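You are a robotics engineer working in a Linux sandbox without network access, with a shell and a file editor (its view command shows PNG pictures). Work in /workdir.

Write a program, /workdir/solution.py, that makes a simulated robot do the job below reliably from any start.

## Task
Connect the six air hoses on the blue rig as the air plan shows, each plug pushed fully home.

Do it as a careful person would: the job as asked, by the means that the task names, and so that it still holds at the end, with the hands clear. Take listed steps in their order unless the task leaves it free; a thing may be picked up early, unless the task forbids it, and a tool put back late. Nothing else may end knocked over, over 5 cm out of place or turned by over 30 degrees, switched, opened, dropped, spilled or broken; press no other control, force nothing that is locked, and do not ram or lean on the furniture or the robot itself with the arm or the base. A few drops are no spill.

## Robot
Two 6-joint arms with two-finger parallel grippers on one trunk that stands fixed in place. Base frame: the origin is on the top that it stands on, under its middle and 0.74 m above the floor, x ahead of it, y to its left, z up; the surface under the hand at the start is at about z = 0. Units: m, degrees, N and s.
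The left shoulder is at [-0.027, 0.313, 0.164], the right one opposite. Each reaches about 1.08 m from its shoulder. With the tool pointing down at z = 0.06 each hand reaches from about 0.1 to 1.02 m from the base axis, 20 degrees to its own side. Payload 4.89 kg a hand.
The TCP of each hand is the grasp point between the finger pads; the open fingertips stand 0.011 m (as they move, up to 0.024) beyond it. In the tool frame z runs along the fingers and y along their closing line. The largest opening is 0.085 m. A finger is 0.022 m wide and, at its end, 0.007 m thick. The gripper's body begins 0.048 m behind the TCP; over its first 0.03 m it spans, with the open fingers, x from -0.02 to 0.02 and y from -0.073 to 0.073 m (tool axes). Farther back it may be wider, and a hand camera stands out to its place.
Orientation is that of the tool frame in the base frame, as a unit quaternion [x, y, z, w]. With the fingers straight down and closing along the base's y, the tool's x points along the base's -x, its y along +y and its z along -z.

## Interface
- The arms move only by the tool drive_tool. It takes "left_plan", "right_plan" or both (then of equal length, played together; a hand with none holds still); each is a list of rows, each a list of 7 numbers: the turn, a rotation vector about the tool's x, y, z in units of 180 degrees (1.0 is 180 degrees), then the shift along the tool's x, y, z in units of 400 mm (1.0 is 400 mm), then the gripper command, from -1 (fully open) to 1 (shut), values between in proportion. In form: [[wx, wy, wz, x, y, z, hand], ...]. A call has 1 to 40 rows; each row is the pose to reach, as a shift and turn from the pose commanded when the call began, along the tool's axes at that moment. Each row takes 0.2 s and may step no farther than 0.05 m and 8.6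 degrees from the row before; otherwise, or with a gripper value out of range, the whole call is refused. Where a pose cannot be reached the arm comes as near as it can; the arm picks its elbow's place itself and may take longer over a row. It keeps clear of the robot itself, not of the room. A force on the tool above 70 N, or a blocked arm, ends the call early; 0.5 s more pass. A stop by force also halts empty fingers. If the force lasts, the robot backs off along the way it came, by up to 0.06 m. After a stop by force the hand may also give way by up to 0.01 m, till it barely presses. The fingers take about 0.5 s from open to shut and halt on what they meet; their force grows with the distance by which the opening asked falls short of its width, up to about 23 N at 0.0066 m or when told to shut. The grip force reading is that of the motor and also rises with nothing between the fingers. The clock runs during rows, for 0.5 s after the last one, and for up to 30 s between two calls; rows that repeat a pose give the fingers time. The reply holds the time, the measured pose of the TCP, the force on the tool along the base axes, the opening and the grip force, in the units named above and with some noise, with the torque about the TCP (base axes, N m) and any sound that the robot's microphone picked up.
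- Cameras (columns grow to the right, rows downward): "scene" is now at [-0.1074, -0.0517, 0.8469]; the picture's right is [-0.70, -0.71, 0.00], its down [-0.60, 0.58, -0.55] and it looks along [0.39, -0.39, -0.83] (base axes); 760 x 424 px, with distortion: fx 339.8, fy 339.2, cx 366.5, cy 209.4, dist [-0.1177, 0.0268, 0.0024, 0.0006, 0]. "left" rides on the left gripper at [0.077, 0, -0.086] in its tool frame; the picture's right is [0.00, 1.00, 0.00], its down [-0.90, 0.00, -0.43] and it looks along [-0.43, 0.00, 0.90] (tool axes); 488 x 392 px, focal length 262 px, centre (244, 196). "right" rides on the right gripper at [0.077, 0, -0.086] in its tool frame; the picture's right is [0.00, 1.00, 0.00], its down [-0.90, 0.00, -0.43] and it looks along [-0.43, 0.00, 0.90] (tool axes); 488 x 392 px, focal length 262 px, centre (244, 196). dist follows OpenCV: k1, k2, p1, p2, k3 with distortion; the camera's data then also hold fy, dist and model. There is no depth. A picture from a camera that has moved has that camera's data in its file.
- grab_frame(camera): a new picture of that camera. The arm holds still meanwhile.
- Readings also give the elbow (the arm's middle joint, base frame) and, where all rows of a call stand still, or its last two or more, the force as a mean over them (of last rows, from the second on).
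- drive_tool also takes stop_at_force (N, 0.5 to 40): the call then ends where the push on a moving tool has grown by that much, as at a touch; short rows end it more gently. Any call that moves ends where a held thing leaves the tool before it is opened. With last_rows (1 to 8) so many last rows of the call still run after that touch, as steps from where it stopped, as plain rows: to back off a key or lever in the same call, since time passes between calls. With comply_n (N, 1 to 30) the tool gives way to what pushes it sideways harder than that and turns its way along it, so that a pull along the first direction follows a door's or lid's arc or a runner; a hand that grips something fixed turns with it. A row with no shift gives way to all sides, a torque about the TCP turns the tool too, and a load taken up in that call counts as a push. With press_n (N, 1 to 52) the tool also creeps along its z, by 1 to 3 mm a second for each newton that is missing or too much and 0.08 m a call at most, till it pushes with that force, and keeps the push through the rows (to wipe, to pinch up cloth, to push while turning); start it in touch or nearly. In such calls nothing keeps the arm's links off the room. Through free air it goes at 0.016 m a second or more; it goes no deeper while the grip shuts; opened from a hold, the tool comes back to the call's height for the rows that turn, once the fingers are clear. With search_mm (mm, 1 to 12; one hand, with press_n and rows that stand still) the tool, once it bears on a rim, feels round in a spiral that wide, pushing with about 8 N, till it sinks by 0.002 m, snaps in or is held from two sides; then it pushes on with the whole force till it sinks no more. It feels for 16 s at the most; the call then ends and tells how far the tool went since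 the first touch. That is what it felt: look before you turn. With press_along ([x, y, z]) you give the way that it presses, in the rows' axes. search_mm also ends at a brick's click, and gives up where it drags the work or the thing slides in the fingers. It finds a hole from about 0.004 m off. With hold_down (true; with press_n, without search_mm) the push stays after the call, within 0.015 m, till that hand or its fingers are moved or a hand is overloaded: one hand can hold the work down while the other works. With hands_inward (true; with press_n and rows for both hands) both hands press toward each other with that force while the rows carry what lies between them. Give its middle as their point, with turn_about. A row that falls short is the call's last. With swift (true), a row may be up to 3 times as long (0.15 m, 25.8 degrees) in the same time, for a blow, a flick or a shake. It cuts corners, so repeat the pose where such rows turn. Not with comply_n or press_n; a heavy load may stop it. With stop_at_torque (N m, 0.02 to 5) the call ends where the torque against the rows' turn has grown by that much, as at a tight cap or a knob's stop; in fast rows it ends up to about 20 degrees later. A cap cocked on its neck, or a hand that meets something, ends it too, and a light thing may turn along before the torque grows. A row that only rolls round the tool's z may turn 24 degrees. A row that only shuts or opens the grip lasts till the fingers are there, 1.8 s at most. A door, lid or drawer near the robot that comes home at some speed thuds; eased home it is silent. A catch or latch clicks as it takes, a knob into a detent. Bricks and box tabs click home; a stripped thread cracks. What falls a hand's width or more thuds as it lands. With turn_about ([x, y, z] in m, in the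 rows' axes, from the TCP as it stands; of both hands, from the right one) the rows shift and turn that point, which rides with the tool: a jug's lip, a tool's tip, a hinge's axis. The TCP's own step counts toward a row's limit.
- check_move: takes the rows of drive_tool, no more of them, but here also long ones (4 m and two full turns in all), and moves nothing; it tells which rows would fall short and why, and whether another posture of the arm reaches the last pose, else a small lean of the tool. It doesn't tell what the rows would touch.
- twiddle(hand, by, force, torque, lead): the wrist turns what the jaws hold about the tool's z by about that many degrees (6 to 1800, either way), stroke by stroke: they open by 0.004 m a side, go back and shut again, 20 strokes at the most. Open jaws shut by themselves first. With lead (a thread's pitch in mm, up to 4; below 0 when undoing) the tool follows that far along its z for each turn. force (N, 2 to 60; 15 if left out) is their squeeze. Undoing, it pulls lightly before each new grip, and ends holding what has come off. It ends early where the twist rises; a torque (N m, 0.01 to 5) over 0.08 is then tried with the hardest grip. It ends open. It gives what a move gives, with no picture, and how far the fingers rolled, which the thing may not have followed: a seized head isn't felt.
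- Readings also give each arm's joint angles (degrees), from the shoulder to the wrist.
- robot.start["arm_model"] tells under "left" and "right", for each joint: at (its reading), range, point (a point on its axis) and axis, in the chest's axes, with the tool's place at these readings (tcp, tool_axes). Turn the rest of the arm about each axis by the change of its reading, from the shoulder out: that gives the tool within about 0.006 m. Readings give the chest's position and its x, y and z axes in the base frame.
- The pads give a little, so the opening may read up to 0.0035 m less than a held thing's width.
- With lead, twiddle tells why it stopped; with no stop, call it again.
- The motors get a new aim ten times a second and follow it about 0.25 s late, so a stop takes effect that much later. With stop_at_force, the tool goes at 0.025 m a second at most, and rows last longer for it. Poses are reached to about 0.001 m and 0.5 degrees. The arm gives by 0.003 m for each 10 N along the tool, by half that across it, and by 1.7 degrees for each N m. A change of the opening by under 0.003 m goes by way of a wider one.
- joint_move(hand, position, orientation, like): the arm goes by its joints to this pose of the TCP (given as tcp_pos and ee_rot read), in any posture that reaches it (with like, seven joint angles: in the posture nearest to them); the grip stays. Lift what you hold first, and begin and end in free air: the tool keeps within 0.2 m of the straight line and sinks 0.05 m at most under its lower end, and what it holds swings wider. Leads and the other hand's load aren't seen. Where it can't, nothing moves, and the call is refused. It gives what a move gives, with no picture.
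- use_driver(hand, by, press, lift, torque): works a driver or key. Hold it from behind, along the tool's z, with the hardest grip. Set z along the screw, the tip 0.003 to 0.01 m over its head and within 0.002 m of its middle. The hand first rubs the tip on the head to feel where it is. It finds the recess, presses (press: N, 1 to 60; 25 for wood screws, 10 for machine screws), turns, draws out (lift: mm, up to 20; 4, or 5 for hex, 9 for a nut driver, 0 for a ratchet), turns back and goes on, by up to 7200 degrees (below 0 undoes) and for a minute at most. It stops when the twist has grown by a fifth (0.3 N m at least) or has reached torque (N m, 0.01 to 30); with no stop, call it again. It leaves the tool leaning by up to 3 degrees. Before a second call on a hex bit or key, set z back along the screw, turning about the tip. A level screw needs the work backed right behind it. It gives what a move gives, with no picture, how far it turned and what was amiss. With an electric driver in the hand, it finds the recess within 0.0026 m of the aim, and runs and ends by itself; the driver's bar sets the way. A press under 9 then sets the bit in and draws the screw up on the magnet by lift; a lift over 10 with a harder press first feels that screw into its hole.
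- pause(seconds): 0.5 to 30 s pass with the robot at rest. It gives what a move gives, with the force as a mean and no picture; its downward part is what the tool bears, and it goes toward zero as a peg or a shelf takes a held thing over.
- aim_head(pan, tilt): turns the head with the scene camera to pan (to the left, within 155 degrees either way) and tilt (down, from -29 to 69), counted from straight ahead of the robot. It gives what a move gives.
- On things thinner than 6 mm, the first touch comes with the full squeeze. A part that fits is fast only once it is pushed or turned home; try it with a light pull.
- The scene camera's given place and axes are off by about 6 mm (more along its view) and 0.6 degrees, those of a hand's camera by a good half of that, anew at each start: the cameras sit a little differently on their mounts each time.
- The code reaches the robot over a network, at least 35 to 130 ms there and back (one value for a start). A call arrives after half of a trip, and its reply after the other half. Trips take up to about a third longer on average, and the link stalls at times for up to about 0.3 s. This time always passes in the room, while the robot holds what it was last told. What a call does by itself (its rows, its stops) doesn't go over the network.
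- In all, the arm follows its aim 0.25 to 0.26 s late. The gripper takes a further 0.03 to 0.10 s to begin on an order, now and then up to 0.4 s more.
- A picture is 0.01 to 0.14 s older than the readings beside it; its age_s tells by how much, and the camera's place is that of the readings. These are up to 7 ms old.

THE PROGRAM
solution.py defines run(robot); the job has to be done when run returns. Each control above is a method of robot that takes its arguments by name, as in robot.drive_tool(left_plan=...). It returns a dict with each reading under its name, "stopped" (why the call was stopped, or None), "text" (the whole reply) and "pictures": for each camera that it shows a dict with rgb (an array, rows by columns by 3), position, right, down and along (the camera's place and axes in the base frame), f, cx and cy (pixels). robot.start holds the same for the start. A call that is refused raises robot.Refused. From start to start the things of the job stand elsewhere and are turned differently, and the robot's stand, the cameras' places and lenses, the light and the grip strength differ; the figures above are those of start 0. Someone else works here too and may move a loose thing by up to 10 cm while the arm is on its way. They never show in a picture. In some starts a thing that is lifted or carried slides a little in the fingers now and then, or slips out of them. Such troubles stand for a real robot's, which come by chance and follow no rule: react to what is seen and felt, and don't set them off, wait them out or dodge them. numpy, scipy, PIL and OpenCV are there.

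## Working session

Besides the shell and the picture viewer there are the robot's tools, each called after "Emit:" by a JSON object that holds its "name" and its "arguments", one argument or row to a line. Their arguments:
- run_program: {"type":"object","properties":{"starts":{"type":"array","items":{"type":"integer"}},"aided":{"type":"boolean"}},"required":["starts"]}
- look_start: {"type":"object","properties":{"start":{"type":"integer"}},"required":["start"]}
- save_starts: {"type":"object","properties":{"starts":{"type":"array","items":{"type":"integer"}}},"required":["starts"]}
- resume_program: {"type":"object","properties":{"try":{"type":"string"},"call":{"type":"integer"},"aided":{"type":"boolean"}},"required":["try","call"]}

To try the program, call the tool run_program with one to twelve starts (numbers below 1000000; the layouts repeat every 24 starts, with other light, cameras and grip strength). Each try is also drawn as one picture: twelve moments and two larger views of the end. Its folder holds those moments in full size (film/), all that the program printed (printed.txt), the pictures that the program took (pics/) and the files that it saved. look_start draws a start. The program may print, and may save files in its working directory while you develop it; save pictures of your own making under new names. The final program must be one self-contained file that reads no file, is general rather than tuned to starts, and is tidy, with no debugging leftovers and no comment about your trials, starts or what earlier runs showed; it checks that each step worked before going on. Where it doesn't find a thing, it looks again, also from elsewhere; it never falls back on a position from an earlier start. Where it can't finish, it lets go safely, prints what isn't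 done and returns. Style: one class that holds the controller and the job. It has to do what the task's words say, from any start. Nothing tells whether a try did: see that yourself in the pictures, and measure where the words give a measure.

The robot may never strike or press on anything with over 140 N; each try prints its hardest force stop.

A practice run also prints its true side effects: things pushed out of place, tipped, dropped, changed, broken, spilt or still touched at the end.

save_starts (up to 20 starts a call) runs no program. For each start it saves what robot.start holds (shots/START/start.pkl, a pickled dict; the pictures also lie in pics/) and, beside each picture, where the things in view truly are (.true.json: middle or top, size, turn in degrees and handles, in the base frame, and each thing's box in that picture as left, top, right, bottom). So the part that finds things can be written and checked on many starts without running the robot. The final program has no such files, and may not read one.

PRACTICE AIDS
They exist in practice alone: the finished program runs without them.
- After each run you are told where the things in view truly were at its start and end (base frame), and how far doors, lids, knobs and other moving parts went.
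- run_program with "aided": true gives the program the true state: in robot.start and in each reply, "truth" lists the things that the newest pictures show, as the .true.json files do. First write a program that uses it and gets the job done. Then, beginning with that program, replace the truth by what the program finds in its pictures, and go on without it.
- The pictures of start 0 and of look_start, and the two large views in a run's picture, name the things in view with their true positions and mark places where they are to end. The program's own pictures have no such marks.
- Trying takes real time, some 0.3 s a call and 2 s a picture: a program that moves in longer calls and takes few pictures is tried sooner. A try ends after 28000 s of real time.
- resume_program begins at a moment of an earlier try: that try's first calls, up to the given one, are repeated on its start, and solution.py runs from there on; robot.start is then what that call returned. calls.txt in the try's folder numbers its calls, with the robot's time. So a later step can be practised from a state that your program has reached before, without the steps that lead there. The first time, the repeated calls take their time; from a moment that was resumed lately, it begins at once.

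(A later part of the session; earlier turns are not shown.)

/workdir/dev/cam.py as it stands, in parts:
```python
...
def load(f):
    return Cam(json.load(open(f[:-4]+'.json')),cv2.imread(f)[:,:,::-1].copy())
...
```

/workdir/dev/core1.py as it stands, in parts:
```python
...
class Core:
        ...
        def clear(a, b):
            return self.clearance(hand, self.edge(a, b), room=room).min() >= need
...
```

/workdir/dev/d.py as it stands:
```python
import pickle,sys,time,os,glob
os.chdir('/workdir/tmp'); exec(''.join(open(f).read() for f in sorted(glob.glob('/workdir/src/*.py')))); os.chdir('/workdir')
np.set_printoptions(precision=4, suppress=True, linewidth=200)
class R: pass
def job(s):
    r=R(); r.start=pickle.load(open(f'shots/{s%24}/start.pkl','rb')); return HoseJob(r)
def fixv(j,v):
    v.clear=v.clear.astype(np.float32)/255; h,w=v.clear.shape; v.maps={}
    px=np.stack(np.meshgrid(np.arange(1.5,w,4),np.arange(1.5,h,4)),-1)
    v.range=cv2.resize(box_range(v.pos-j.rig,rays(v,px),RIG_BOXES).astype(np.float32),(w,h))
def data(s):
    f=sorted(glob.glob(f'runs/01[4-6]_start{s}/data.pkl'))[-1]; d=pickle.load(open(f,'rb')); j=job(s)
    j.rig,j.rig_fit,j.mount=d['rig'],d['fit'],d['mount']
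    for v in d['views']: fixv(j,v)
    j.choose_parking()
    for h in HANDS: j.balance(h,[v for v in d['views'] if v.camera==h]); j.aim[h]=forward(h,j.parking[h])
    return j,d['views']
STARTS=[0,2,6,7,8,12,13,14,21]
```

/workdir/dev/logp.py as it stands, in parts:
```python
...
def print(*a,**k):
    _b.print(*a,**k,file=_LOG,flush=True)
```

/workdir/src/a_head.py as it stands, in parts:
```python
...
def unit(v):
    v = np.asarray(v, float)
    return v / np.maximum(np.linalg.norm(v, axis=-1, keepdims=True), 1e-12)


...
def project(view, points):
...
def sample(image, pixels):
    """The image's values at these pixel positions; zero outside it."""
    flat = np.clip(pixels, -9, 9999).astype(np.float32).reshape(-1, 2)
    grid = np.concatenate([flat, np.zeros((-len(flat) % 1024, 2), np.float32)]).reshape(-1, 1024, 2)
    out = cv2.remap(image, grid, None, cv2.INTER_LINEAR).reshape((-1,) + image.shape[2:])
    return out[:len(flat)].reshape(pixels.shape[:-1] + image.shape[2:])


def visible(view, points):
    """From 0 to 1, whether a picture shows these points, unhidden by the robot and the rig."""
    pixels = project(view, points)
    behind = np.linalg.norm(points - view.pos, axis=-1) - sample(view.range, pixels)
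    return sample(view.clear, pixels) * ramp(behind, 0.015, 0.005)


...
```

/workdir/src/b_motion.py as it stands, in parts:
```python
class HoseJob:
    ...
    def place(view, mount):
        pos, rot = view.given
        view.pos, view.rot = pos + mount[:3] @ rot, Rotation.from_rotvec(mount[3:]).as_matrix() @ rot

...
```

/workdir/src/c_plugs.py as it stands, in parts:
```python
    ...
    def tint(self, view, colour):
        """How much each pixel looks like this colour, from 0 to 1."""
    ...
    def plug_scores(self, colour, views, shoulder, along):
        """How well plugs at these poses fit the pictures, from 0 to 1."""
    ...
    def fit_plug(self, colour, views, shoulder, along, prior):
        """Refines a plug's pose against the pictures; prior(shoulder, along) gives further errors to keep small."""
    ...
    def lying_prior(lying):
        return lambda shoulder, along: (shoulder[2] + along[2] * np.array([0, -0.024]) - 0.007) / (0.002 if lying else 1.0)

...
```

Emit:
{"name": "run_program", "arguments": {
  "starts": [2,21],
  "aided": true
}}

```text
start 2: the program ran to its end; ended at 617 s after 223 calls; force stops 0; side effects: none; picture: runs/022_start2/film.png
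truly, at the start (base frame, m): blue air hose middle [0.263, -0.802, 0.004]; blue hose plug middle [0.171, -0.744, 0.007], turned -110.0 degrees; blue hose plug middle [0.155, -0.787, 0.007], turned -110.0 degrees; black air hose middle [0.293, -0.334, 0.009]; black hose plug middle [0.184, -0.338, 0.007], turned -76.0 degrees; black hose plug middle [0.195, -0.382, 0.007], turned -76.0 degrees; green air hose middle [0.364, -0.155, 0.004]; green hose plug middle [0.255, -0.14, 0.007], turned -86.0 degrees; green hose plug middle [0.259, -0.186, 0.007], turned -86.0 degrees; yellow air hose middle [0.325, -0.943, 0.004]; yellow hose plug middle [0.228, -0.893, 0.007], turned -105.0 degrees; yellow hose plug middle [0.216, -0.937, 0.007], turned -105.0 degrees; orange air hose middle [0.433, -0.761, 0.004]; orange hose plug middle [0.334, -0.753, 0.007], turned -84.0 degrees; orange hose plug middle [0.337, -0.796, 0.008], turned -85.0 degrees; red air hose middle [0.412, -0.328, 0.004]
truly, at the end (base frame, m): blue air hose middle [0.34, -0.489, 0.156]; blue hose plug middle [0.423, -0.45, 0.071], turned -150.0 degrees; blue hose plug middle [0.265, -0.515, 0.045], turned -109.0 degrees; black air hose middle [0.339, -0.488, 0.156]; black hose plug middle [0.423, -0.494, 0.071], turned -157.0 degrees; black hose plug middle [0.265, -0.461, 0.045], turned -129.0 degrees; green air hose middle [0.381, -0.508, 0.169]; green hose plug middle [0.342, -0.49, 0.055], turned -34.0 degrees; green hose plug middle [0.423, -0.538, 0.071], turned -45.0 degrees; yellow air hose middle [0.337, -0.61, 0.155]; yellow hose plug middle [0.266, -0.651, 0.045], turned -39.0 degrees; yellow hose plug middle [0.423, -0.582, 0.071], turned -35.0 degrees; orange air hose middle [0.418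, -0.617, 0.179]; orange hose plug middle [0.43, -0.615, 0.1], turned -34.0 degrees; orange hose plug middle [0.423, -0.626, 0.071], turned -29.0 degrees; red air hose middle [0.412, -0.328, 0.004]
the green hose is no longer there; trying again
the green hose is no longer there; trying again
the green hose is no longer there; trying again

start 21: the program ran to its end; ended at 234 s after 83 calls; force stops 0; side effects: none; picture: runs/022_start21/film.png
truly, at the start (base frame, m): blue air hose middle [0.235, -0.605, 0.005]; blue hose plug middle [0.128, -0.57, 0.007], turned -82.0 degrees; blue hose plug middle [0.135, -0.616, 0.007], turned -82.0 degrees; black air hose middle [0.444, -0.159, 0.006]; black hose plug middle [0.356, -0.131, 0.007], turned -112.0 degrees; black hose plug middle [0.339, -0.173, 0.007], turned -112.0 degrees; green air hose middle [0.453, 0.127, 0.004]; green hose plug middle [0.354, 0.08, 0.007], turned -53.0 degrees; green hose plug middle [0.382, 0.043, 0.007], turned -53.0 degrees; yellow air hose middle [0.281, -0.67, 0.004]; yellow hose plug middle [0.173, -0.686, 0.007], turned -69.0 degrees; yellow hose plug middle [0.189, -0.729, 0.007], turned -69.0 degrees; orange air hose middle [0.384, -0.537, 0.004]; orange hose plug middle [0.274, -0.542, 0.007], turned -73.0 degrees; orange hose plug middle [0.287, -0.584, 0.007], turned -75.0 degrees; red air hose middle [0.25, -0.064, 0.004]
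truly, at the end (base frame, m): blue air hose middle [0.235, -0.605, 0.005]; black air hose middle [0.397, -0.187, 0.009]; black hose plug middle [0.328, -0.124, 0.007], turned -136.0 degrees; black hose plug middle [0.295, -0.157, 0.007], turned -136.0 degrees; green air hose middle [0.461, -0.251, 0.069]; green hose plug middle [0.423, -0.338, 0.071], turned -137.0 degrees; green hose plug middle [0.458, -0.093, 0.011], turned -28.0 degrees; yellow air hose middle [0.281, -0.67, 0.004]; orange air hose middle [0.384, -0.537, 0.004]; orange hose plug middle [0.274, -0.542, 0.007], turned -73.0 degrees; orange hose plug middle [0.287, -0.584, 0.007], turned -75.0 degrees; red air hose middle [0.25, -0.064, 0.004]; red hose plug middle [0.145, -0.095, 0.007], turned -61.0 degrees; red hose plug middle [0.167, -0.136, 0.007], turned -61.0 degrees; air plan middle [0.57, -0.353, 0.133], turned -86.0 degrees
the free green plug was not found; trying again
the free green plug was not found; trying again
the free green plug was not found; trying again
```

```bash
cd /workdir; for s in 2 21; do echo; cat runs/022_start$s/log.txt | grep -v "press_n\|stop_at_force': 8} $" | cut -c1-230; done
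```

```text
  calibrate #10 right 4 [ 0.3541 -0.5607  0.0006  0.0004  0.0007 -0.0004] (2 s)
  calibrate #19 left 4 [ 0.3539 -0.5591 -0.0005  0.0009  0.0004 -0.0007] (1 s)
  find_plugs #40 green: [ 0.2544 -0.1399  0.007 ] [-1.   -0.05 -0.  ] 0.81 | [ 0.2576 -0.1861  0.007 ] [-1.   -0.07 -0.  ] 0.74 (1 s)
  find_plugs #40 black: [ 0.1931 -0.3836  0.007 ] [-0.97 -0.24 -0.  ] 0.94 | [ 0.1822 -0.3393  0.007 ] [-0.96 -0.27  0.  ] 0.83 (1 s)
  find_plugs #40 blue: [ 0.1696 -0.7439  0.007 ] [-0.94  0.35 -0.  ] 0.97 | [ 0.1535 -0.7869  0.007 ] [-0.94  0.35 -0.  ] 0.93 (1 s)
  find_plugs #40 yellow: [ 0.2146 -0.9373  0.007 ] [-0.96  0.29 -0.  ] 0.97 | [ 0.2268 -0.8934  0.007 ] [-0.96  0.27 -0.  ] 0.95 | [ 0.2665 -0.9531  0.007 ] [ 0.95 -0.31 -0.  ] 0.32 (1 s)
  find_plugs #40 orange: [ 0.3365 -0.797   0.007 ] [-1.   -0.06 -0.  ] 0.96 | [ 0.334  -0.7543  0.007 ] [-1.   -0.09 -0.  ] 0.92 (1 s)
  find_plugs #40 red: [ 0.3229 -0.2619  0.007 ] [-0.91  0.42  0.  ] 0.98 | [ 0.3035 -0.3038  0.007 ] [-0.91  0.42  0.  ] 0.85 (1 s)
== green #40 t 97 real 59
  choose #40 green r 3 az220 lean48 f+1 c0.44 st120 from274 (2 s)
  find_plugs #44 green: [ 0.2545 -0.1407  0.007 ] [-1.   -0.08  0.  ] 0.99 | [ 0.2579 -0.1864  0.007 ] [-1.   -0.07  0.  ] 0.99 (0 s)
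  sight_lying #44 under [] truth [[0.255, -0.14, 0.007, -86.0, 90], [0.259, -0.186, 0.007, -86.0, 90]] (3 s)
  choose #44 green r 3 az220 lean48 f+1 c0.19 st120 from274 (1 s)
  take #49 at [ 0.0199 -0.     -0.0296] gap 0.0142 (0 s)
  stand_second #53 [-0.0183  0.0139 -0.    ] side 1 truth [[-0.024, 0.019, 0.03, -48.0, 10], [0.005, -0.019, 0.058, -47.0, 1]] (2 s)
  push_home #55 None ['the right tool went since the first touch: [0.0004, 0.0005, -0.0301]'] (0 s)
== green #57 t 153 real 100
  find_plugs #60 green: [ 0.4061 -0.5058  0.1005] [ 0.42  0.21 -0.88] 0.98 (1 s)
  sight_loose #60 truth [[0.399, -0.515, 0.1, -46.0, 18], [0.423, -0.538, 0.071, -45.0, 1]] (3 s)
  choose #60 green r KNOCK az80 lean48 f+1 c0.17 from75 (1 s)
 ! take failed: the green hose is no longer there
 !!  the green hose is no longer there
== green #64 t 171 real 112
  find_plugs #67 green: [ 0.4129 -0.4952  0.0886] [ 0.01 -0.56 -0.83] 0.91 | [ 0.3983 -0.5176  0.1001] [ 0.07 -0.36 -0.93] 0.69 (1 s)
  sight_loose #67 truth [[0.399, -0.515, 0.1, -46.0, 18], [0.423, -0.538, 0.071, -45.0, 1]] (3 s)
  choose #67 green r KNOCK az70 lean62 f+1 c0.44 from57 (0 s)
 ! take failed: the green hose is no longer there
 !!  the green hose is no longer there
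== green #71 t 194 real 126
  find_plugs #75 green: [ 0.4014 -0.5133  0.0988] [ 0.18 -0.21 -0.96] 0.85 (1 s)
  sight_loose #75 truth [[0.399, -0.515, 0.1, -46.0, 18], [0.423, -0.538, 0.071, -45.0, 1]] (4 s)
  choose #75 green r KNOCK az240 lean40 f-1 c0.20 from236 (0 s)
 ! take failed: the green hose is no longer there
 !!  the green hose is no longer there
== green #79 t 212 real 139
  find_plugs #82 green: [ 0.4    -0.5135  0.0991] [ 0.14 -0.19 -0.97] 0.71 | [ 0.4064 -0.4741  0.0907] [ 0.29  0.28 -0.91] 0.63 (1 s)
  sight_loose #82 truth [[0.399, -0.515, 0.1, -46.0, 18], [0.423, -0.538, 0.071, -45.0, 1]] (2 s)
  choose #82 green r KNOCK az50 lean55 f+1 c0.36 from37 (0 s)
  take #87 at [ 0.0108 -0.     -0.0303] gap 0.0142 (1 s)
  push_home #90 None ['the right tool went since the first touch: [0.0002, 0.0017, -0.0289]'] (0 s)
== black #92 t 240 real 161
  choose #92 black r 2 az110 lean48 f+1 c0.57 st-150 from286 (2 s)
  find_plugs #96 black: [ 0.1933 -0.3836  0.007 ] [-0.97 -0.23  0.  ] 0.91 | [ 0.1823 -0.3385  0.007 ] [-0.97 -0.23  0.  ] 0.88 (1 s)
  sight_lying #96 under [] truth [[0.184, -0.338, 0.007, -76.0, 90], [0.195, -0.382, 0.007, -76.0, 91]] (4 s)
  choose #96 black r 2 az110 lean48 f+1 c0.53 st-150 from284 (1 s)
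  take #101 at [ 0.0176 -0.     -0.0285] gap 0.0141 (1 s)
  stand_second #105 [-0.0169 -0.014  -0.    ] side -1 truth [[-0.0, 0.004, 0.047, -158.0, 1], [-0.037, 0.006, 0.03, -170.0, 9]] (2 s)
  push_home #107 None ['the right tool went since the first touch: [-0.0006, 0.0008, -0.0189]'] (0 s)
== black #109 t 290 real 200
  find_plugs #114 black: [ 0.3858 -0.4945  0.0991] [ 0.03  0.38 -0.92] 0.88 (2 s)
  sight_loose #114 truth [[0.423, -0.494, 0.071, -156.0, 0], [0.387, -0.496, 0.1, -171.0, 16]] (6 s)
  choose #114 black r LIFT UP az290 lean20 f-1 c0.69 from249 (2 s)
  take #119 at [ 0.0166  0.     -0.0238] gap 0.0138 (1 s)
  push_home #122 None ['the right tool went since the first touch: [0.0002, -0.0006, -0.0135]'] (0 s)
== blue #124 t 335 real 239
  choose #124 blue r 1 az120 lean48 f+1 c0.32 st-140 from70 (4 s)
  find_plugs #128 blue: [ 0.1536 -0.787   0.007 ] [-0.93  0.36  0.  ] 0.99 | [ 0.1696 -0.7439  0.007 ] [-0.94  0.35  0.  ] 0.99 (1 s)
  sight_lying #128 under [] truth [[0.171, -0.744, 0.007, -110.0, 90], [0.155, -0.787, 0.007, -110.0, 90]] (7 s)
  choose #128 blue r 1 az120 lean48 f+1 c0.30 st-140 from69 (4 s)
  take #133 at [ 0.0201  0.     -0.0299] gap 0.0139 (0 s)
  stand_second #137 [-0.0207 -0.0145 -0.    ] side -1 truth [[0.009, 0.021, 0.049, -150.0, 1], [-0.03, -0.022, 0.03, -144.0, 11]] (2 s)
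  push_home #139 None ['the right tool went since the first touch: [-0.0008, 0.0017, -0.0202]'] (0 s)
== blue #141 t 386 real 286
  find_plugs #147 blue: [ 0.3859 -0.4771  0.0976] [ 0.32  0.32 -0.89] 0.92 | [ 0.3811 -0.4601  0.0863] [ 0.5  -0.53 -0.69] 0.46 (1 s)
  sight_loose #147 truth [[0.423, -0.45, 0.071, -150.0, 0], [0.387, -0.479, 0.098, -145.0, 27]] (6 s)
  choose #147 blue r LIFT DOWN az290 lean30 f-1 c0.69 from258 (1 s)
  take #152 at [ 0.0159  0.     -0.0265] gap 0.014 (0 s)
  push_home #155 None ['the right tool went since the first touch: [0.0007, -0.0016, -0.0135]'] (0 s)
== yellow #157 t 430 real 324
  choose #157 yellow r 4 az240 lean40 f-1 c0.48 st140 from73 (4 s)
  find_plugs #161 yellow: [ 0.2143 -0.9373  0.007 ] [-0.96  0.28  0.  ] 0.99 | [ 0.2266 -0.8932  0.007 ] [-0.96  0.27  0.  ] 0.98 (2 s)
  sight_lying #161 under [] truth [[0.228, -0.893, 0.007, -105.0, 90], [0.216, -0.937, 0.007, -105.0, 90]] (8 s)
  choose #161 yellow r 4 az240 lean40 f-1 c0.46 st140 from73 (3 s)
  take #166 at [ 0.0191  0.     -0.0289] gap 0.0142 (0 s)
  stand_second #175 [-0.0123  0.0141 -0.    ] side 1 truth [[-0.02, 0.02, 0.03, -33.0, 11], [0.016, -0.009, 0.059, -32.0, 1]] (2 s)
  push_home #177 None ['the right tool went since the first touch: [-0.0001, -0.0004, -0.0153]'] (0 s)
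== yellow #179 t 508 real 388
  find_plugs #182 yellow: [ 0.3933 -0.5593  0.1   ] [ 0.18 -0.07 -0.98] 0.95 (1 s)
  sight_loose #182 truth [[0.393, -0.56, 0.1, -32.0, 13], [0.423, -0.582, 0.071, -35.0, 0]] (2 s)
  choose #182 yellow r GATE SHUT az240 lean48 f+1 c0.07 from248 (1 s)
  take #187 at [ 0.013  -0.     -0.0294] gap 0.0139 (0 s)
  push_home #190 None ['the right tool went since the first touch: [-0.0013, -0.0005, -0.0287]'] (0 s)
== orange #192 t 535 real 410
  choose #192 orange r 5 az240 lean20 f-1 c0.47 st140 from273 (2 s)
  find_plugs #196 orange: [ 0.3327 -0.7544  0.007 ] [-0.99 -0.11 -0.  ] 0.99 | [ 0.3369 -0.8204  0.007 ] [-0.96 -0.29 -0.  ] 0.98 (1 s)
  sight_lying #196 under [] truth [[0.334, -0.753, 0.007, -84.0, 90], [0.338, -0.819, 0.007, -73.0, 90]] (5 s)
  choose #196 orange r 5 az240 lean20 f-1 c0.43 st140 from287 (2 s)
  take #201 at [ 0.0202 -0.     -0.0225] gap 0.014 (0 s)
  stand_second #206 [-0.0168  0.0141 -0.    ] side 1 truth [[0.007, 0.002, 0.03, -38.0, 14], [0.009, -0.016, 0.054, -31.0, 1]] (2 s)
  push_home #208 None ['the right tool went since the first touch: [0.0, 0.0009, -0.0198]'] (0 s)
== orange #210 t 587 real 460
  find_plugs #213 orange: [ 0.4307 -0.6113  0.1207] [0.18 0.34 0.92] 0.45 (1 s)
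  find_plugs #219 orange: [ 0.4299 -0.6158  0.0998] [ 0.28 -0.06 -0.96] 0.70 (4 s)
  sight_loose #219 truth [[0.43, -0.615, 0.1, -34.0, 17], [0.423, -0.626, 0.071, -29.0, 0]] (11 s)
  choose #219 orange r BLOW az270 lean40 f-1 c0.33 from258 (1 s)
 ! take failed: the orange hose is no longer there
 !!  the orange hose is no longer there
Traceback (most recent call last):
  File "solution.py", line 1479, in work_on
    try: _work(s, c)
         ~~~~~^^^^^^
  File "solution.py", line 1331, in work_on
    self.take(option, views)
    ~~~~~~~~~^^^^^^^^^^^^^^^
  File "solution.py", line 1441, in g
    try: r = f(s, *a, **k)
             ~^^^^^^^^^^^^
  File "solution.py", line 1234, in take
    shoulder, along = self.sight_again(option, views)
                      ~~~~~~~~~~~~~~~~^^^^^^^^^^^^^^^
  File "solution.py", line 1227, in sight_again
    raise Failed("the %s hose is no longer there" % plug.colour)
<run_path>.Failed: the orange hose is no longer there

During handling of the above exception, another exception occurred:

Traceback (most recent call last):
  File "solution.py", line 1498, in run
    j.connect_all()
    ~~~~~~~~~~~~~^^
  File "solution.py", line 1395, in connect_all
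    self.work_on(colour)
    ~~~~~~~~~~~~^^^^^^^^
  File "solution.py", line 1482, in work_on
    if s.dev_fails >= MAX_FAILS: raise KeyboardInterrupt
                                 ^^^^^^^^^^^^^^^^^^^^^^^
KeyboardInterrupt

done 489 s {'3': 'green', 'KNOCK': 'green', '2': 'black', 'LIFT UP': 'black', '1': 'blue', 'LIFT DOWN': 'blue', '4': 'yellow', 'GATE SHUT': 'yellow', '5': 'orange'}

  calibrate #9 right 4 [ 0.3538 -0.36    0.0005 -0.0022  0.0003 -0.    ] (2 s)
  calibrate #18 left 4 [ 0.3546 -0.3602 -0.0007  0.0006  0.001   0.0062] (2 s)
  find_plugs #35 green: [0.3537 0.0794 0.007 ] [-0.79 -0.61 -0.  ] 0.94 | [0.3817 0.0431 0.007 ] [-0.8 -0.6 -0. ] 0.93 (1 s)
  find_plugs #35 black: [ 0.3551 -0.1304  0.007 ] [-0.94  0.35 -0.  ] 0.98 | [ 0.3384 -0.1726  0.007 ] [-0.93  0.37 -0.  ] 0.97 | [ 0.6147 -0.2656  0.007 ] [ 0.95 -0.33  0.  ] 0.30 (1 s)
  find_plugs #35 blue: [ 0.1274 -0.57    0.007 ] [-0.99 -0.12 -0.  ] 0.96 | [ 0.1336 -0.6156  0.007 ] [-0.99 -0.13 -0.  ] 0.96 (1 s)
  find_plugs #35 yellow: [ 0.1876 -0.7298  0.007 ] [-0.94 -0.35  0.  ] 0.98 | [ 0.1711 -0.6865  0.007 ] [-0.94 -0.34  0.  ] 0.97 | [ 0.5875 -0.1897  0.007 ] [ 0.08  1.   -0.  ] 0.70 (1 s)
  find_plugs #35 orange: [ 0.2856 -0.5844  0.007 ] [-0.96 -0.27 -0.  ] 0.97 | [ 0.2729 -0.5427  0.007 ] [-0.96 -0.28 -0.  ] 0.97 (1 s)
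  find_plugs #35 red: [ 0.1669 -0.137   0.007 ] [-0.88 -0.48 -0.  ] 0.93 | [ 0.1444 -0.0967  0.007 ] [-0.88 -0.47 -0.  ] 0.91 (1 s)
== green #35 t 76 real 52
  choose #35 green r 3 az130 lean48 f+1 c0.44 st-130 from307 (1 s)
  find_plugs #39 green: [0.3809 0.0431 0.007 ] [-0.8 -0.6  0. ] 0.99 | [0.3531 0.0796 0.007 ] [-0.8 -0.6  0. ] 0.99 (0 s)
  sight_lying #39 under [] truth [[0.354, 0.08, 0.007, -53.0, 90], [0.382, 0.043, 0.007, -53.0, 90]] (3 s)
  choose #39 green r 3 az130 lean48 f+1 c0.38 st-130 from307 (1 s)
  take #44 at [ 0.0181 -0.     -0.0297] gap 0.0139 (0 s)
  stand_second #48 [-0.0141 -0.0169 -0.    ] side -1 truth [[0.005, 0.01, 0.052, -138.0, 1], [0.047, 0.229, -0.053, -39.0, 59]] (2 s)
  push_home #50 None ['the right tool went since the first touch: [0.0, 0.0003, -0.0196]'] (0 s)
== green #52 t 132 real 92
  find_plugs #58 green:  (1 s)
  find_plugs #64 green:  (3 s)
  find_plugs #64 green:  (4 s)
 ! sight_loose failed: the free green plug was not found
 !!  the free green plug was not found
== green #64 t 168 real 123
  find_plugs #70 green:  (2 s)
  find_plugs #70 green: [ 0.5093 -0.2604  0.0314] [-0.38 -0.9  -0.23] 0.47 (4 s)
 ! sight_loose failed: the free green plug was not found
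 !!  the free green plug was not found
== green #70 t 191 real 140
  find_plugs #76 green: [ 0.4726 -0.2837  0.0316] [-0.45 -0.18 -0.88] 0.40 | [ 0.4878 -0.2724  0.0241] [ 0.11  0.16 -0.98] 0.33 (2 s)
  find_plugs #76 green: [ 0.4726 -0.2837  0.0316] [-0.45 -0.18 -0.88] 0.40 (4 s)
 ! sight_loose failed: the free green plug was not found
 !!  the free green plug was not found
== green #76 t 210 real 156
  find_plugs #83 green:  (2 s)
  find_plugs #83 green:  (3 s)
 ! sight_loose failed: the free green plug was not found
 !!  the free green plug was not found
Traceback (most recent call last):
  File "solution.py", line 1479, in work_on
    try: _work(s, c)
         ~~~~~^^^^^^
  File "solution.py", line 1323, in work_on
    hand, views = (self.sight_loose if colour in self.loose else self.sight_lying)(colour)
                  ~~~~~~~~~~~~~~~~~~~~~~~~~~~~~~~~~~~~~~~~~~~~~~~~~~~~~~~~~~~~~~~~^^^^^^^^
  File "solution.py", line 1441, in g
    try: r = f(s, *a, **k)
             ~^^^^^^^^^^^^
  File "solution.py", line 1203, in sight_loose
    raise Failed("the free %s plug was not found" % colour)
<run_path>.Failed: the free green plug was not found

During handling of the above exception, another exception occurred:

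Traceback (most recent call last):
  File "solution.py", line 1498, in run
    j.connect_all()
    ~~~~~~~~~~~~~^^
  File "solution.py", line 1395, in connect_all
    self.work_on(colour)
    ~~~~~~~~~~~~^^^^^^^^
  File "solution.py", line 1482, in work_on
    if s.dev_fails >= MAX_FAILS: raise KeyboardInterrupt
                                 ^^^^^^^^^^^^^^^^^^^^^^^
KeyboardInterrupt

done 174 s {'3': 'green'}
```

```bash
cd /workdir; ls runs/022_start2/pics | head -60 | tr '\n' ' '; echo; sed -n 55,70p runs/022_start2/calls.txt | cut -c1-150; sed -n 40,52p runs/022_start21/calls.txt | cut -c1-150; grep -n "#4[0-9] " runs/022_start21/log.txt | cut -c1-200
```

```text
000_left.json 000_left.png 000_right.json 000_right.png 000_scene.json 000_scene.png 004_right.json 004_right.png 007_right.json 007_right.png 011_right.json 011_right.png 014_right.json 014_right.png 018_left.json 018_left.png 021_left.json 021_left.png 023_left.json 023_left.png 026_left.json 026_left.png 028_left.json 028_left.png 033_right.json 033_right.png 035_right.json 035_right.png 038_right.json 038_right.png 041_right.json 041_right.png 044_right.json 044_right.png 046_right.json 046_right.png 049_right.json 049_right.png 051_right.json 051_right.png 054_right.json 054_right.png 057_right.json 057_right.png 059_right.json 059_right.png 062_right.json 062_right.png 068_right.json 068_right.png 070_right.json 070_right.png 076_right.json 076_right.png 079_right.json 079_right.png 081_right.json 081_right.png 084_right.json 084_right.png 
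55 150.5 s drive_tool
56 151.7 s drive_tool
57 153.1 s drive_tool
58 153.6 s grab_frame
59 163.0 s drive_tool
60 163.1 s grab_frame
61 167.4 s drive_tool
62 167.5 s grab_frame
63 169.2 s drive_tool
64 170.6 s drive_tool
65 171.1 s grab_frame
66 178.7 s drive_tool
67 178.8 s grab_frame
68 190.8 s drive_tool
69 190.9 s grab_frame
70 192.4 s drive_tool
40 104.3 s drive_tool
41 104.3 s grab_frame
42 105.4 s drive_tool
43 107.8 s drive_tool
44 108.9 s drive_tool
45 116.5 s drive_tool
46 116.9 s grab_frame
47 121.5 s drive_tool
48 121.6 s grab_frame
49 123.3 s drive_tool
50 129.1 s drive_tool
51 130.2 s drive_tool
52 131.6 s drive_tool
14:   #43 right rows 9 t 108 F [0.36, -0.01, -0.09] gap 0.026 {'stop_at_force': 8} 
15:  take #44 at [ 0.0181 -0.     -0.0297] gap 0.0139 (0 s)
16:  stand_second #48 [-0.0141 -0.0169 -0.    ] side -1 truth [[0.005, 0.01, 0.052, -138.0, 1], [0.047, 0.229, -0.053, -39.0, 59]] (2 s)
```

View /workdir/runs/022_start21/film.png

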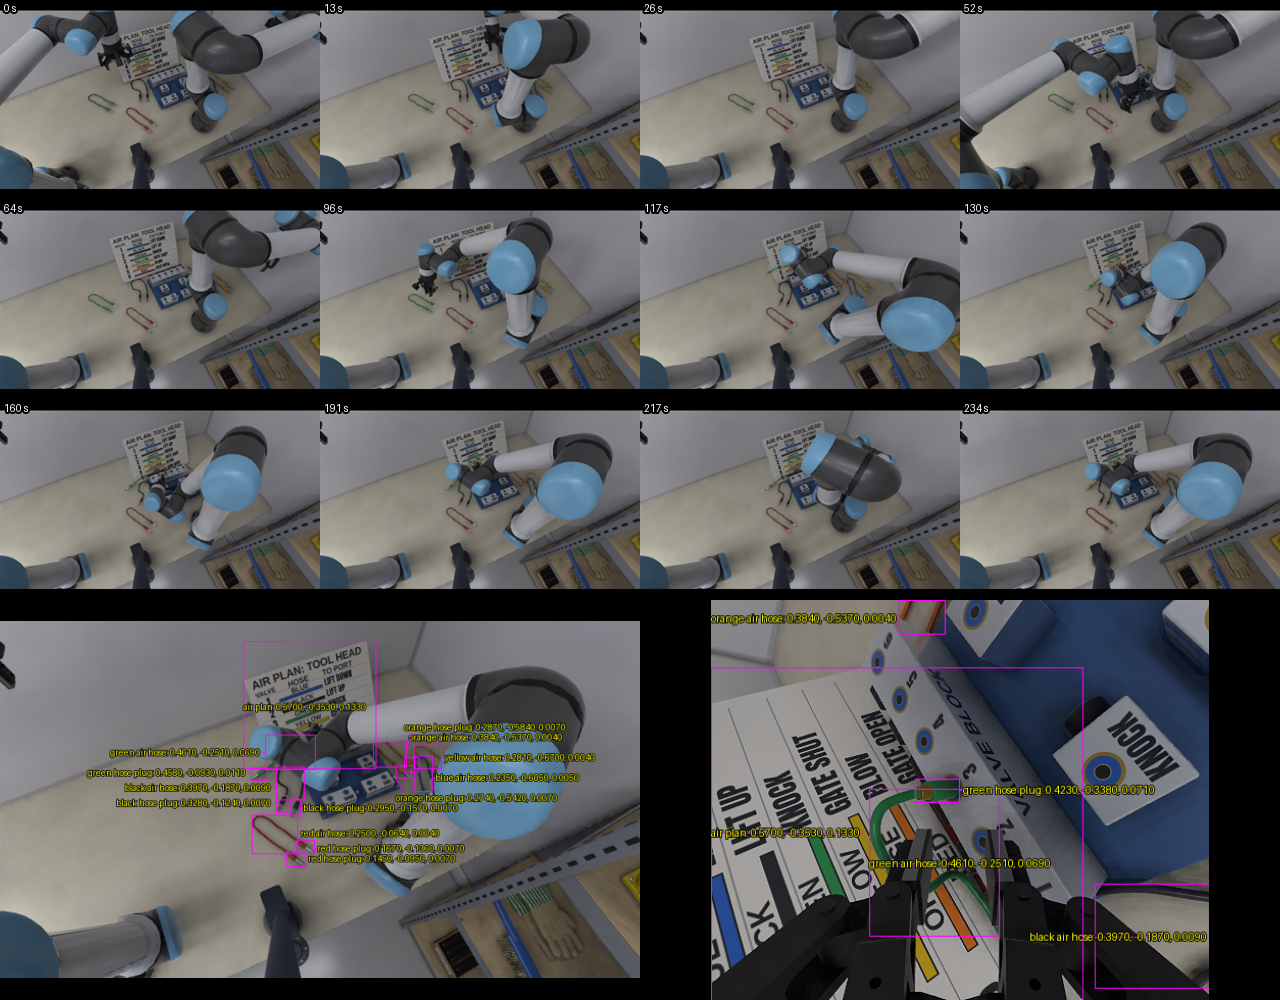

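```bash
cd /workdir; ls runs/022_start21/pics/*.png | sed 's/.*\///' | tr '\n' ' '; cat dev/mont.py; ls runs/022_start21/film; python3 - <<'E'
import pickle,numpy as np
d=pickle.load(open('runs/022_start21/data.pkl','rb'))
print([v.n for v in d['views']])
import cv2
ims=[v.rgb for v in d['views'] if v.n in (41,46,48,58)]
d=pickle.load(open('runs/022_start2/data.pkl','rb'))
print([v.n for v in d['views']])
ims+=[v.rgb for v in d['views'] if v.n in (58,60,62,69,77)]
while len(ims)%3: ims.append(ims[0]*0)
cv2.imwrite('tmp/m.png',np.vstack([np.hstack(ims[i:i+3]) for i in range(0,len(ims),3)])[...,::-1])
E
```

```text
000_left.png 000_right.png 000_scene.png 004_right.png 007_right.png 009_right.png 012_right.png 016_left.png 019_left.png 021_left.png 024_left.png 026_left.png 029_left.png 031_left.png 034_left.png 038_right.png 040_right.png 043_right.png 045_right.png 048_right.png 050_right.png 053_right.png 059_right.png 061_right.png 068_right.png 070_right.png 074_right.png 076_right.png 079_right.png 082_right.png 085_right.png 087_right.png 090_right.png 092_right.png 095_right.png 097_right.png 099_right.png 102_right.png 106_right.png import sys, cv2, numpy as np, os
def mont(files,out,cols=3,scale=1.0):
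    ims=[]
    for f in files:
        im=cv2.imread(f)
        im=cv2.resize(im,None,fx=scale,fy=scale,interpolation=cv2.INTER_CUBIC if scale>1 else cv2.INTER_AREA)
        cv2.putText(im,os.path.basename(f)[:-4],(5,15),0,0.5,(0,255,255),1)
        ims.append(im)
    h=max(i.shape[0] for i in ims); w=max(i.shape[1] for i in ims)
    rows=(len(ims)+cols-1)//cols
    M=np.zeros((rows*h,cols*w,3),np.uint8)
    for k,i in enumerate(ims):
        M[k//cols*h:k//cols*h+i.shape[0],k%cols*w:k%cols*w+i.shape[1]]=i
    cv2.imwrite(out,M)
if __name__=='__main__':
    mont(sys.argv[3:],'/workdir/tmp/m.png',int(sys.argv[1]),float(sys.argv[2]))
00_0s.png
01_13s.png
02_26s.png
03_52s.png
04_64s.png
05_96s.png
06_117s.png
07_130s.png
08_160s.png
09_191s.png
10_217s.png
11_234s.png
[3, 5, 7, 9, 12, 14, 16, 18, 20, 22, 24, 26, 29, 31, 33, 35, 37, 39, 41, 46, 48, 53, 55, 58, 60, 62, 64, 66, 68, 70, 72, 74, 76, 78, 80, 83]
[3, 5, 8, 10, 13, 15, 17, 19, 21, 24, 26, 28, 30, 32, 34, 36, 38, 40, 42, 44, 46, 51, 53, 58, 60, 62, 65, 67, 69, 72, 75, 77, 80, 82, 84, 94, 96, 98, 103, 105, 110, 112, 114, 116, 126, 128, 130, 135, 137, 142, 144, 147, 149, 159, 161, 163, 168, 170, 172, 174, 180, 182, 184, 194, 196, 198, 204, 206, 211, 213, 215, 217, 219, 221]
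```

View /workdir/tmp/m.png

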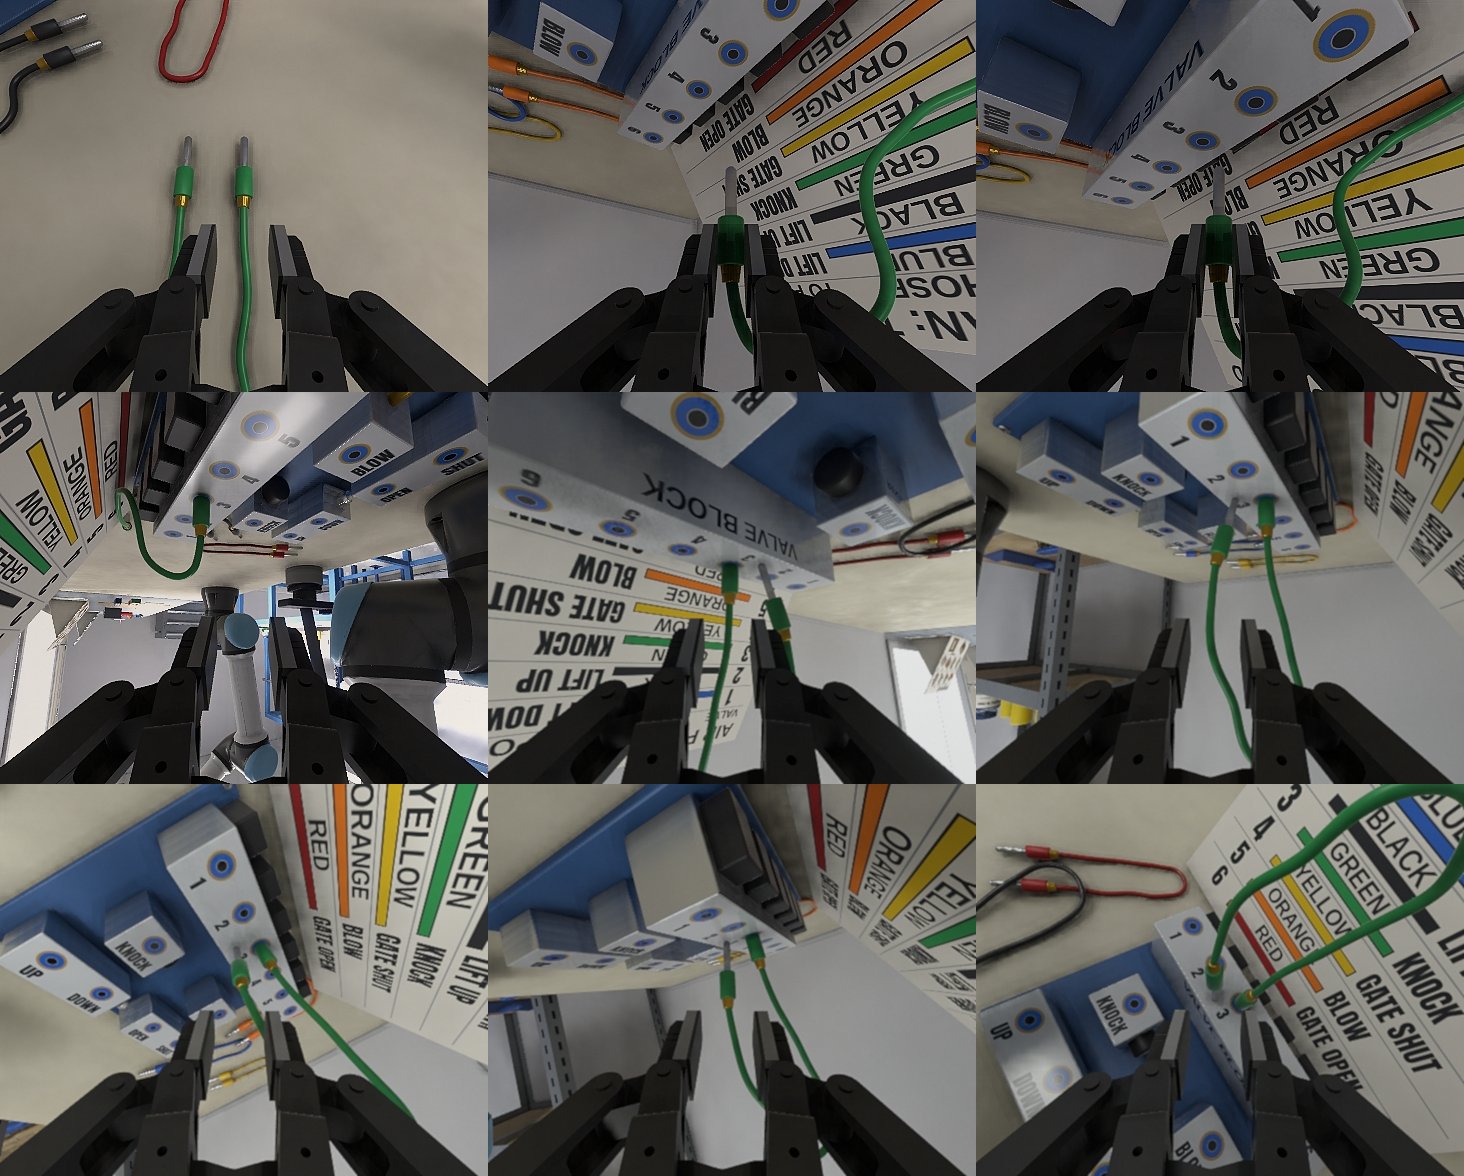

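```bash
cd /workdir; cat >> dev/d.py <<'E'
_D={}
def load(run,s,n=None):
    """job with the state saved at call n (or the last before it), and the views by call number"""
    f=f'runs/{run:03d}_start{s}'
    if f not in _D: _D[f]=pickle.load(open(f+'/data.pkl','rb'))
    d=_D[f]; j=job(s)
    st=sorted(glob.glob(f+'/state*.pkl')); st=[x for x in st if n is None or int(x[-8:-4])<=n][-1]
    vars(j).update(pickle.load(open(st,'rb')))
    V={}
    for v in d['views']:
        if v.clear.dtype==np.uint8:
            j.place(v,j.mount[v.camera]); fixv(j,v)
        V[v.n]=v
    j.overview={k:[V[i] for i in l if i in V] for k,l in j.overview.items()}
    return j,V
def truth(v,name): return [t for t in v.truth or [] if t['name']==name]
def crop(v,p,r=50,z=3,marks=()):
    c=project(v,p); M=np.array([[z,0,z*(r-c[0])],[0,z,z*(r-c[1])]]); im=cv2.warpAffine(v.rgb,M,(2*r*z,2*r*z),flags=cv2.INTER_CUBIC)[...,::-1].copy()
    cl=cv2.warpAffine(v.clear,M,(2*r*z,2*r*z)); im[(cl>0.3)&(cl<0.7)]=(0,255,255)
    for m in marks:
        q=(project(v,m)@M[:,:2].T+M[:,2]).reshape(-1,2)
        for a in q: cv2.circle(im,tuple(np.round(a).astype(int).tolist()),2,(255,0,255),-1)
    cv2.putText(im,str(v.n),(5,15),0,0.5,(0,255,255),1); return im
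def sheet(ims,cols,out='tmp/m.png'):
    ims=list(ims)
    while len(ims)%cols: ims.append(ims[0]*0)
    cv2.imwrite(out,np.vstack([np.hstack(ims[i:i+cols]) for i in range(0,len(ims),cols)]))
E
cat > dev/u1.py <<'E'
exec(open('dev/d.py').read())
j,V=load(22,2,57)
ims=[]
for c,ns,sh,al in (('green',(58,60,62,65,67,69,72,75,77,80,82,84),(0.3995,-0.5145,0.099),(0.14,-0.25,-0.95)),('orange',(211,213,215,217,219,221),(0.43,-0.615,0.099),(0.28,-0.06,-0.96))):
    j,V=load(22,2,ns[0])
    sh,al=j.fit_plug(c,[V[n] for n in ns],np.array(sh),unit(al),j.lying_prior(False)); print(sh,al)
    for n in ns:
        v=V[n]; pts=sh+np.outer([0.028,0.018,0,-0.012,-0.024,-0.029,-0.039],al)
        print(n,'score %.2f'%j.plug_scores(c,[v],sh[None],al[None])[0],'vis',visible(v,pts).round(1),'back',unit(v.pos-sh).round(2),'d %.2f'%np.linalg.norm(v.pos-sh),'like',sample(j.tint(v,c),project(v,pts)).round(1),'brass',sample(j.tint(v,'brass'),project(v,pts[5])).round(1))
        ims.append(crop(v,sh,40,3,[pts]))
sheet(ims,6)
E
python3 dev/u1.py
```

```text
[ 0.3989 -0.5159  0.0995] [ 0.0898 -0.2879 -0.9534]
58 score 0.95 vis [1.  1.  1.  1.  1.  0.3 0. ] back [-0.63 -0.74  0.24] d 0.20 like [0.  0.  0.9 1.  0.  0.  1. ] brass 1.0
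60 score 0.94 vis [1. 1. 1. 1. 1. 1. 1.] back [0.44 0.81 0.39] d 0.21 like [0. 0. 1. 1. 0. 0. 1.] brass 1.0
62 score 0.17 vis [1. 1. 1. 1. 1. 1. 1.] back [0.05 0.72 0.69] d 0.21 like [0. 0. 1. 1. 0. 0. 1.] brass 0.0
65 score 0.17 vis [1. 1. 1. 1. 1. 1. 1.] back [0.   0.65 0.76] d 0.29 like [0.  0.  1.  0.2 0.  0.  1. ] brass 0.0
67 score 0.98 vis [1. 1. 1. 1. 1. 1. 1.] back [-0.47 -0.77  0.43] d 0.21 like [0. 0. 1. 1. 0. 0. 1.] brass 1.0
69 score 0.97 vis [1. 1. 1. 1. 1. 1. 1.] back [0.38 0.91 0.13] d 0.23 like [0. 0. 1. 1. 0. 0. 1.] brass 1.0
72 score 0.66 vis [1. 1. 1. 1. 1. 1. 1.] back [0.35 0.91 0.22] d 0.30 like [0. 0. 1. 1. 0. 0. 1.] brass 1.0
75 score 0.96 vis [1. 1. 1. 1. 1. 1. 1.] back [-0.64 -0.45  0.62] d 0.18 like [0. 0. 1. 1. 0. 0. 1.] brass 1.0
77 score 0.14 vis [1. 1. 1. 1. 1. 1. 1.] back [-0.37 -0.15  0.92] d 0.21 like [0. 0. 1. 1. 0. 0. 1.] brass 0.0
80 score 0.17 vis [1. 1. 1. 1. 1. 1. 1.] back [-0.43 -0.25  0.87] d 0.28 like [0. 0. 1. 1. 0. 0. 1.] brass 0.0
82 score 0.98 vis [1. 1. 1. 1. 1. 1. 1.] back [-0.16 -0.9   0.4 ] d 0.20 like [0. 0. 1. 1. 0. 0. 1.] brass 1.0
84 score 0.86 vis [1. 1. 1. 1. 1. 1. 1.] back [0.59 0.59 0.55] d 0.21 like [0. 0. 1. 1. 0. 0. 1.] brass 0.9
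[ 0.431  -0.6155  0.1   ] [ 0.302  -0.0455 -0.9522]
211 score 0.46 vis [1. 1. 1. 1. 1. 1. 1.] back [-0.42 -0.72  0.54] d 0.20 like [0.  0.8 1.  1.  0.  0.3 1. ] brass 0.3
213 score 0.37 vis [1. 1. 1. 1. 1. 1. 1.] back [-0.91 -0.21  0.36] d 0.24 like [0.9 0.8 1.  1.  0.  0.  1. ] brass 1.0
215 score 0.39 vis [1. 1. 1. 1. 1. 1. 1.] back [-0.89 -0.24  0.38] d 0.20 like [1.  0.9 1.  1.  0.  0.1 1. ] brass 1.0
217 score 0.82 vis [1. 1. 1. 1. 1. 1. 1.] back [0.   0.73 0.68] d 0.23 like [0.  0.  1.  1.  0.  0.2 1. ] brass 0.8
219 score 0.80 vis [1. 1. 1. 1. 1. 1. 1.] back [-0.05 -0.45  0.89] d 0.21 like [0.  0.  1.  1.  0.  0.7 1. ] brass 0.0
221 score 0.19 vis [1. 1. 1. 1. 1. 1. 1.] back [-0.33 -0.36  0.87] d 0.21 like [0.  1.  1.  1.  0.1 1.  1. ] brass 0.0
```

View /workdir/tmp/m.png

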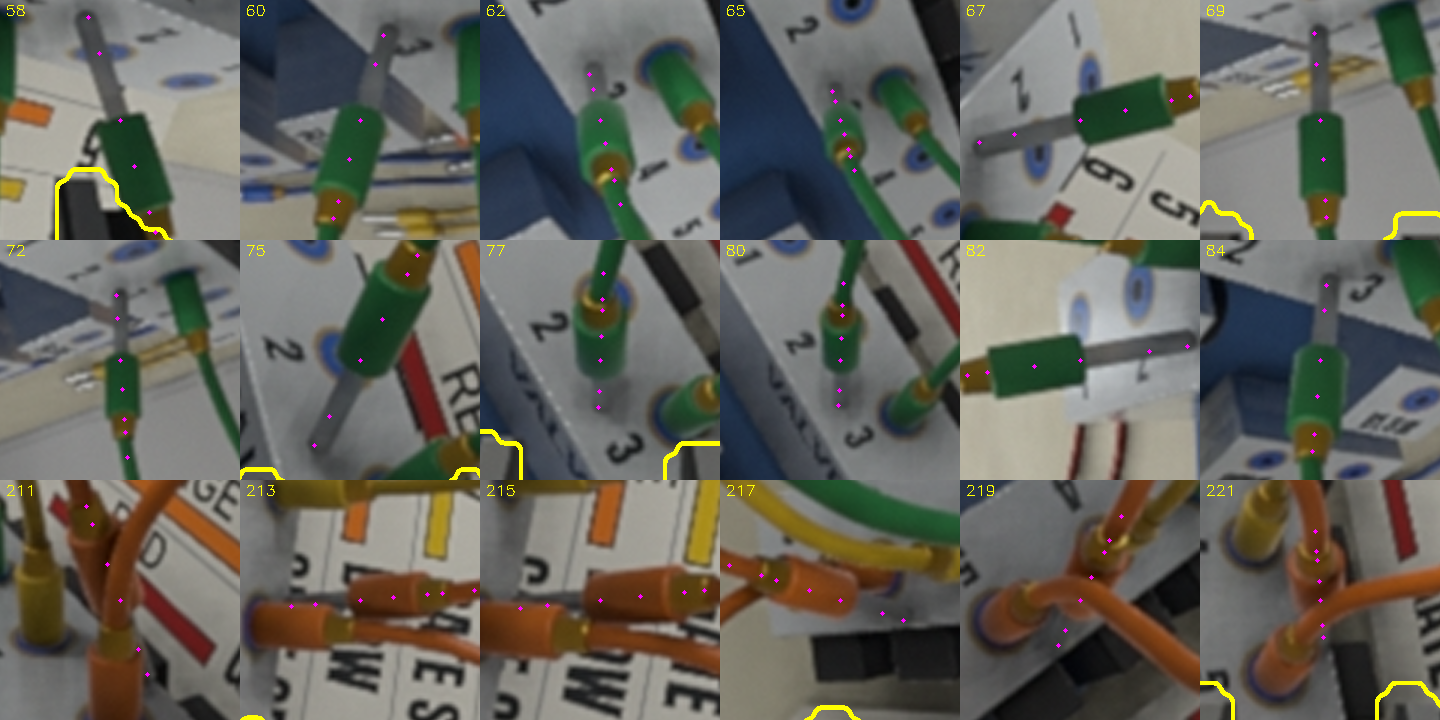

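```bash
cd /workdir; cat > dev/u2.py <<'E'
exec(open('dev/d.py').read())
run,s=int(sys.argv[1]),int(sys.argv[2]); ims=[]
for a in sys.argv[3:]:
    c,ns=a.split(':')
    for n in map(int,ns.split(',')):
        j,V=load(run,s,n); v=V[n]; im=v.rgb[...,::-1].copy()
        for t in truth(v,c+' hose plug'):
            cv2.circle(im,tuple(project(v,t['centre']).round().astype(int).tolist()),3,(255,0,255),-1); print(n,t['centre'],t['yaw'],t['tilt'])
        cv2.putText(im,str(n),(5,15),0,0.5,(0,255,255),1); ims.append(im)
sheet(ims,3)
E
python3 dev/u2.py 22 2 black:103,105 blue:135 yellow:168,170,174 orange:204,206,211
```

```text
103 [0.422, -0.494, 0.193] -158.0 1
103 [0.4, -0.501, 0.158] -157.0 14
105 [0.423, -0.491, 0.118] -158.0 1
105 [0.386, -0.489, 0.101] -170.0 9
135 [0.422, -0.45, 0.193] -150.0 1
135 [0.388, -0.487, 0.15] -147.0 12
168 [0.384, -0.558, 0.149] -32.0 13
168 [0.423, -0.584, 0.193] -32.0 1
170 [0.407, -0.566, 0.1] -33.0 12
170 [0.443, -0.594, 0.134] -32.0 1
174 [0.403, -0.563, 0.101] -33.0 11
174 [0.439, -0.592, 0.13] -32.0 1
204 [0.401, -0.609, 0.13] -32.0 7
204 [0.423, -0.627, 0.192] -31.0 1
206 [0.43, -0.625, 0.1] -38.0 14
206 [0.432, -0.643, 0.124] -31.0 1
211 [0.43, -0.615, 0.1] -34.0 17
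211 [0.423, -0.626, 0.071] -29.0 0
```

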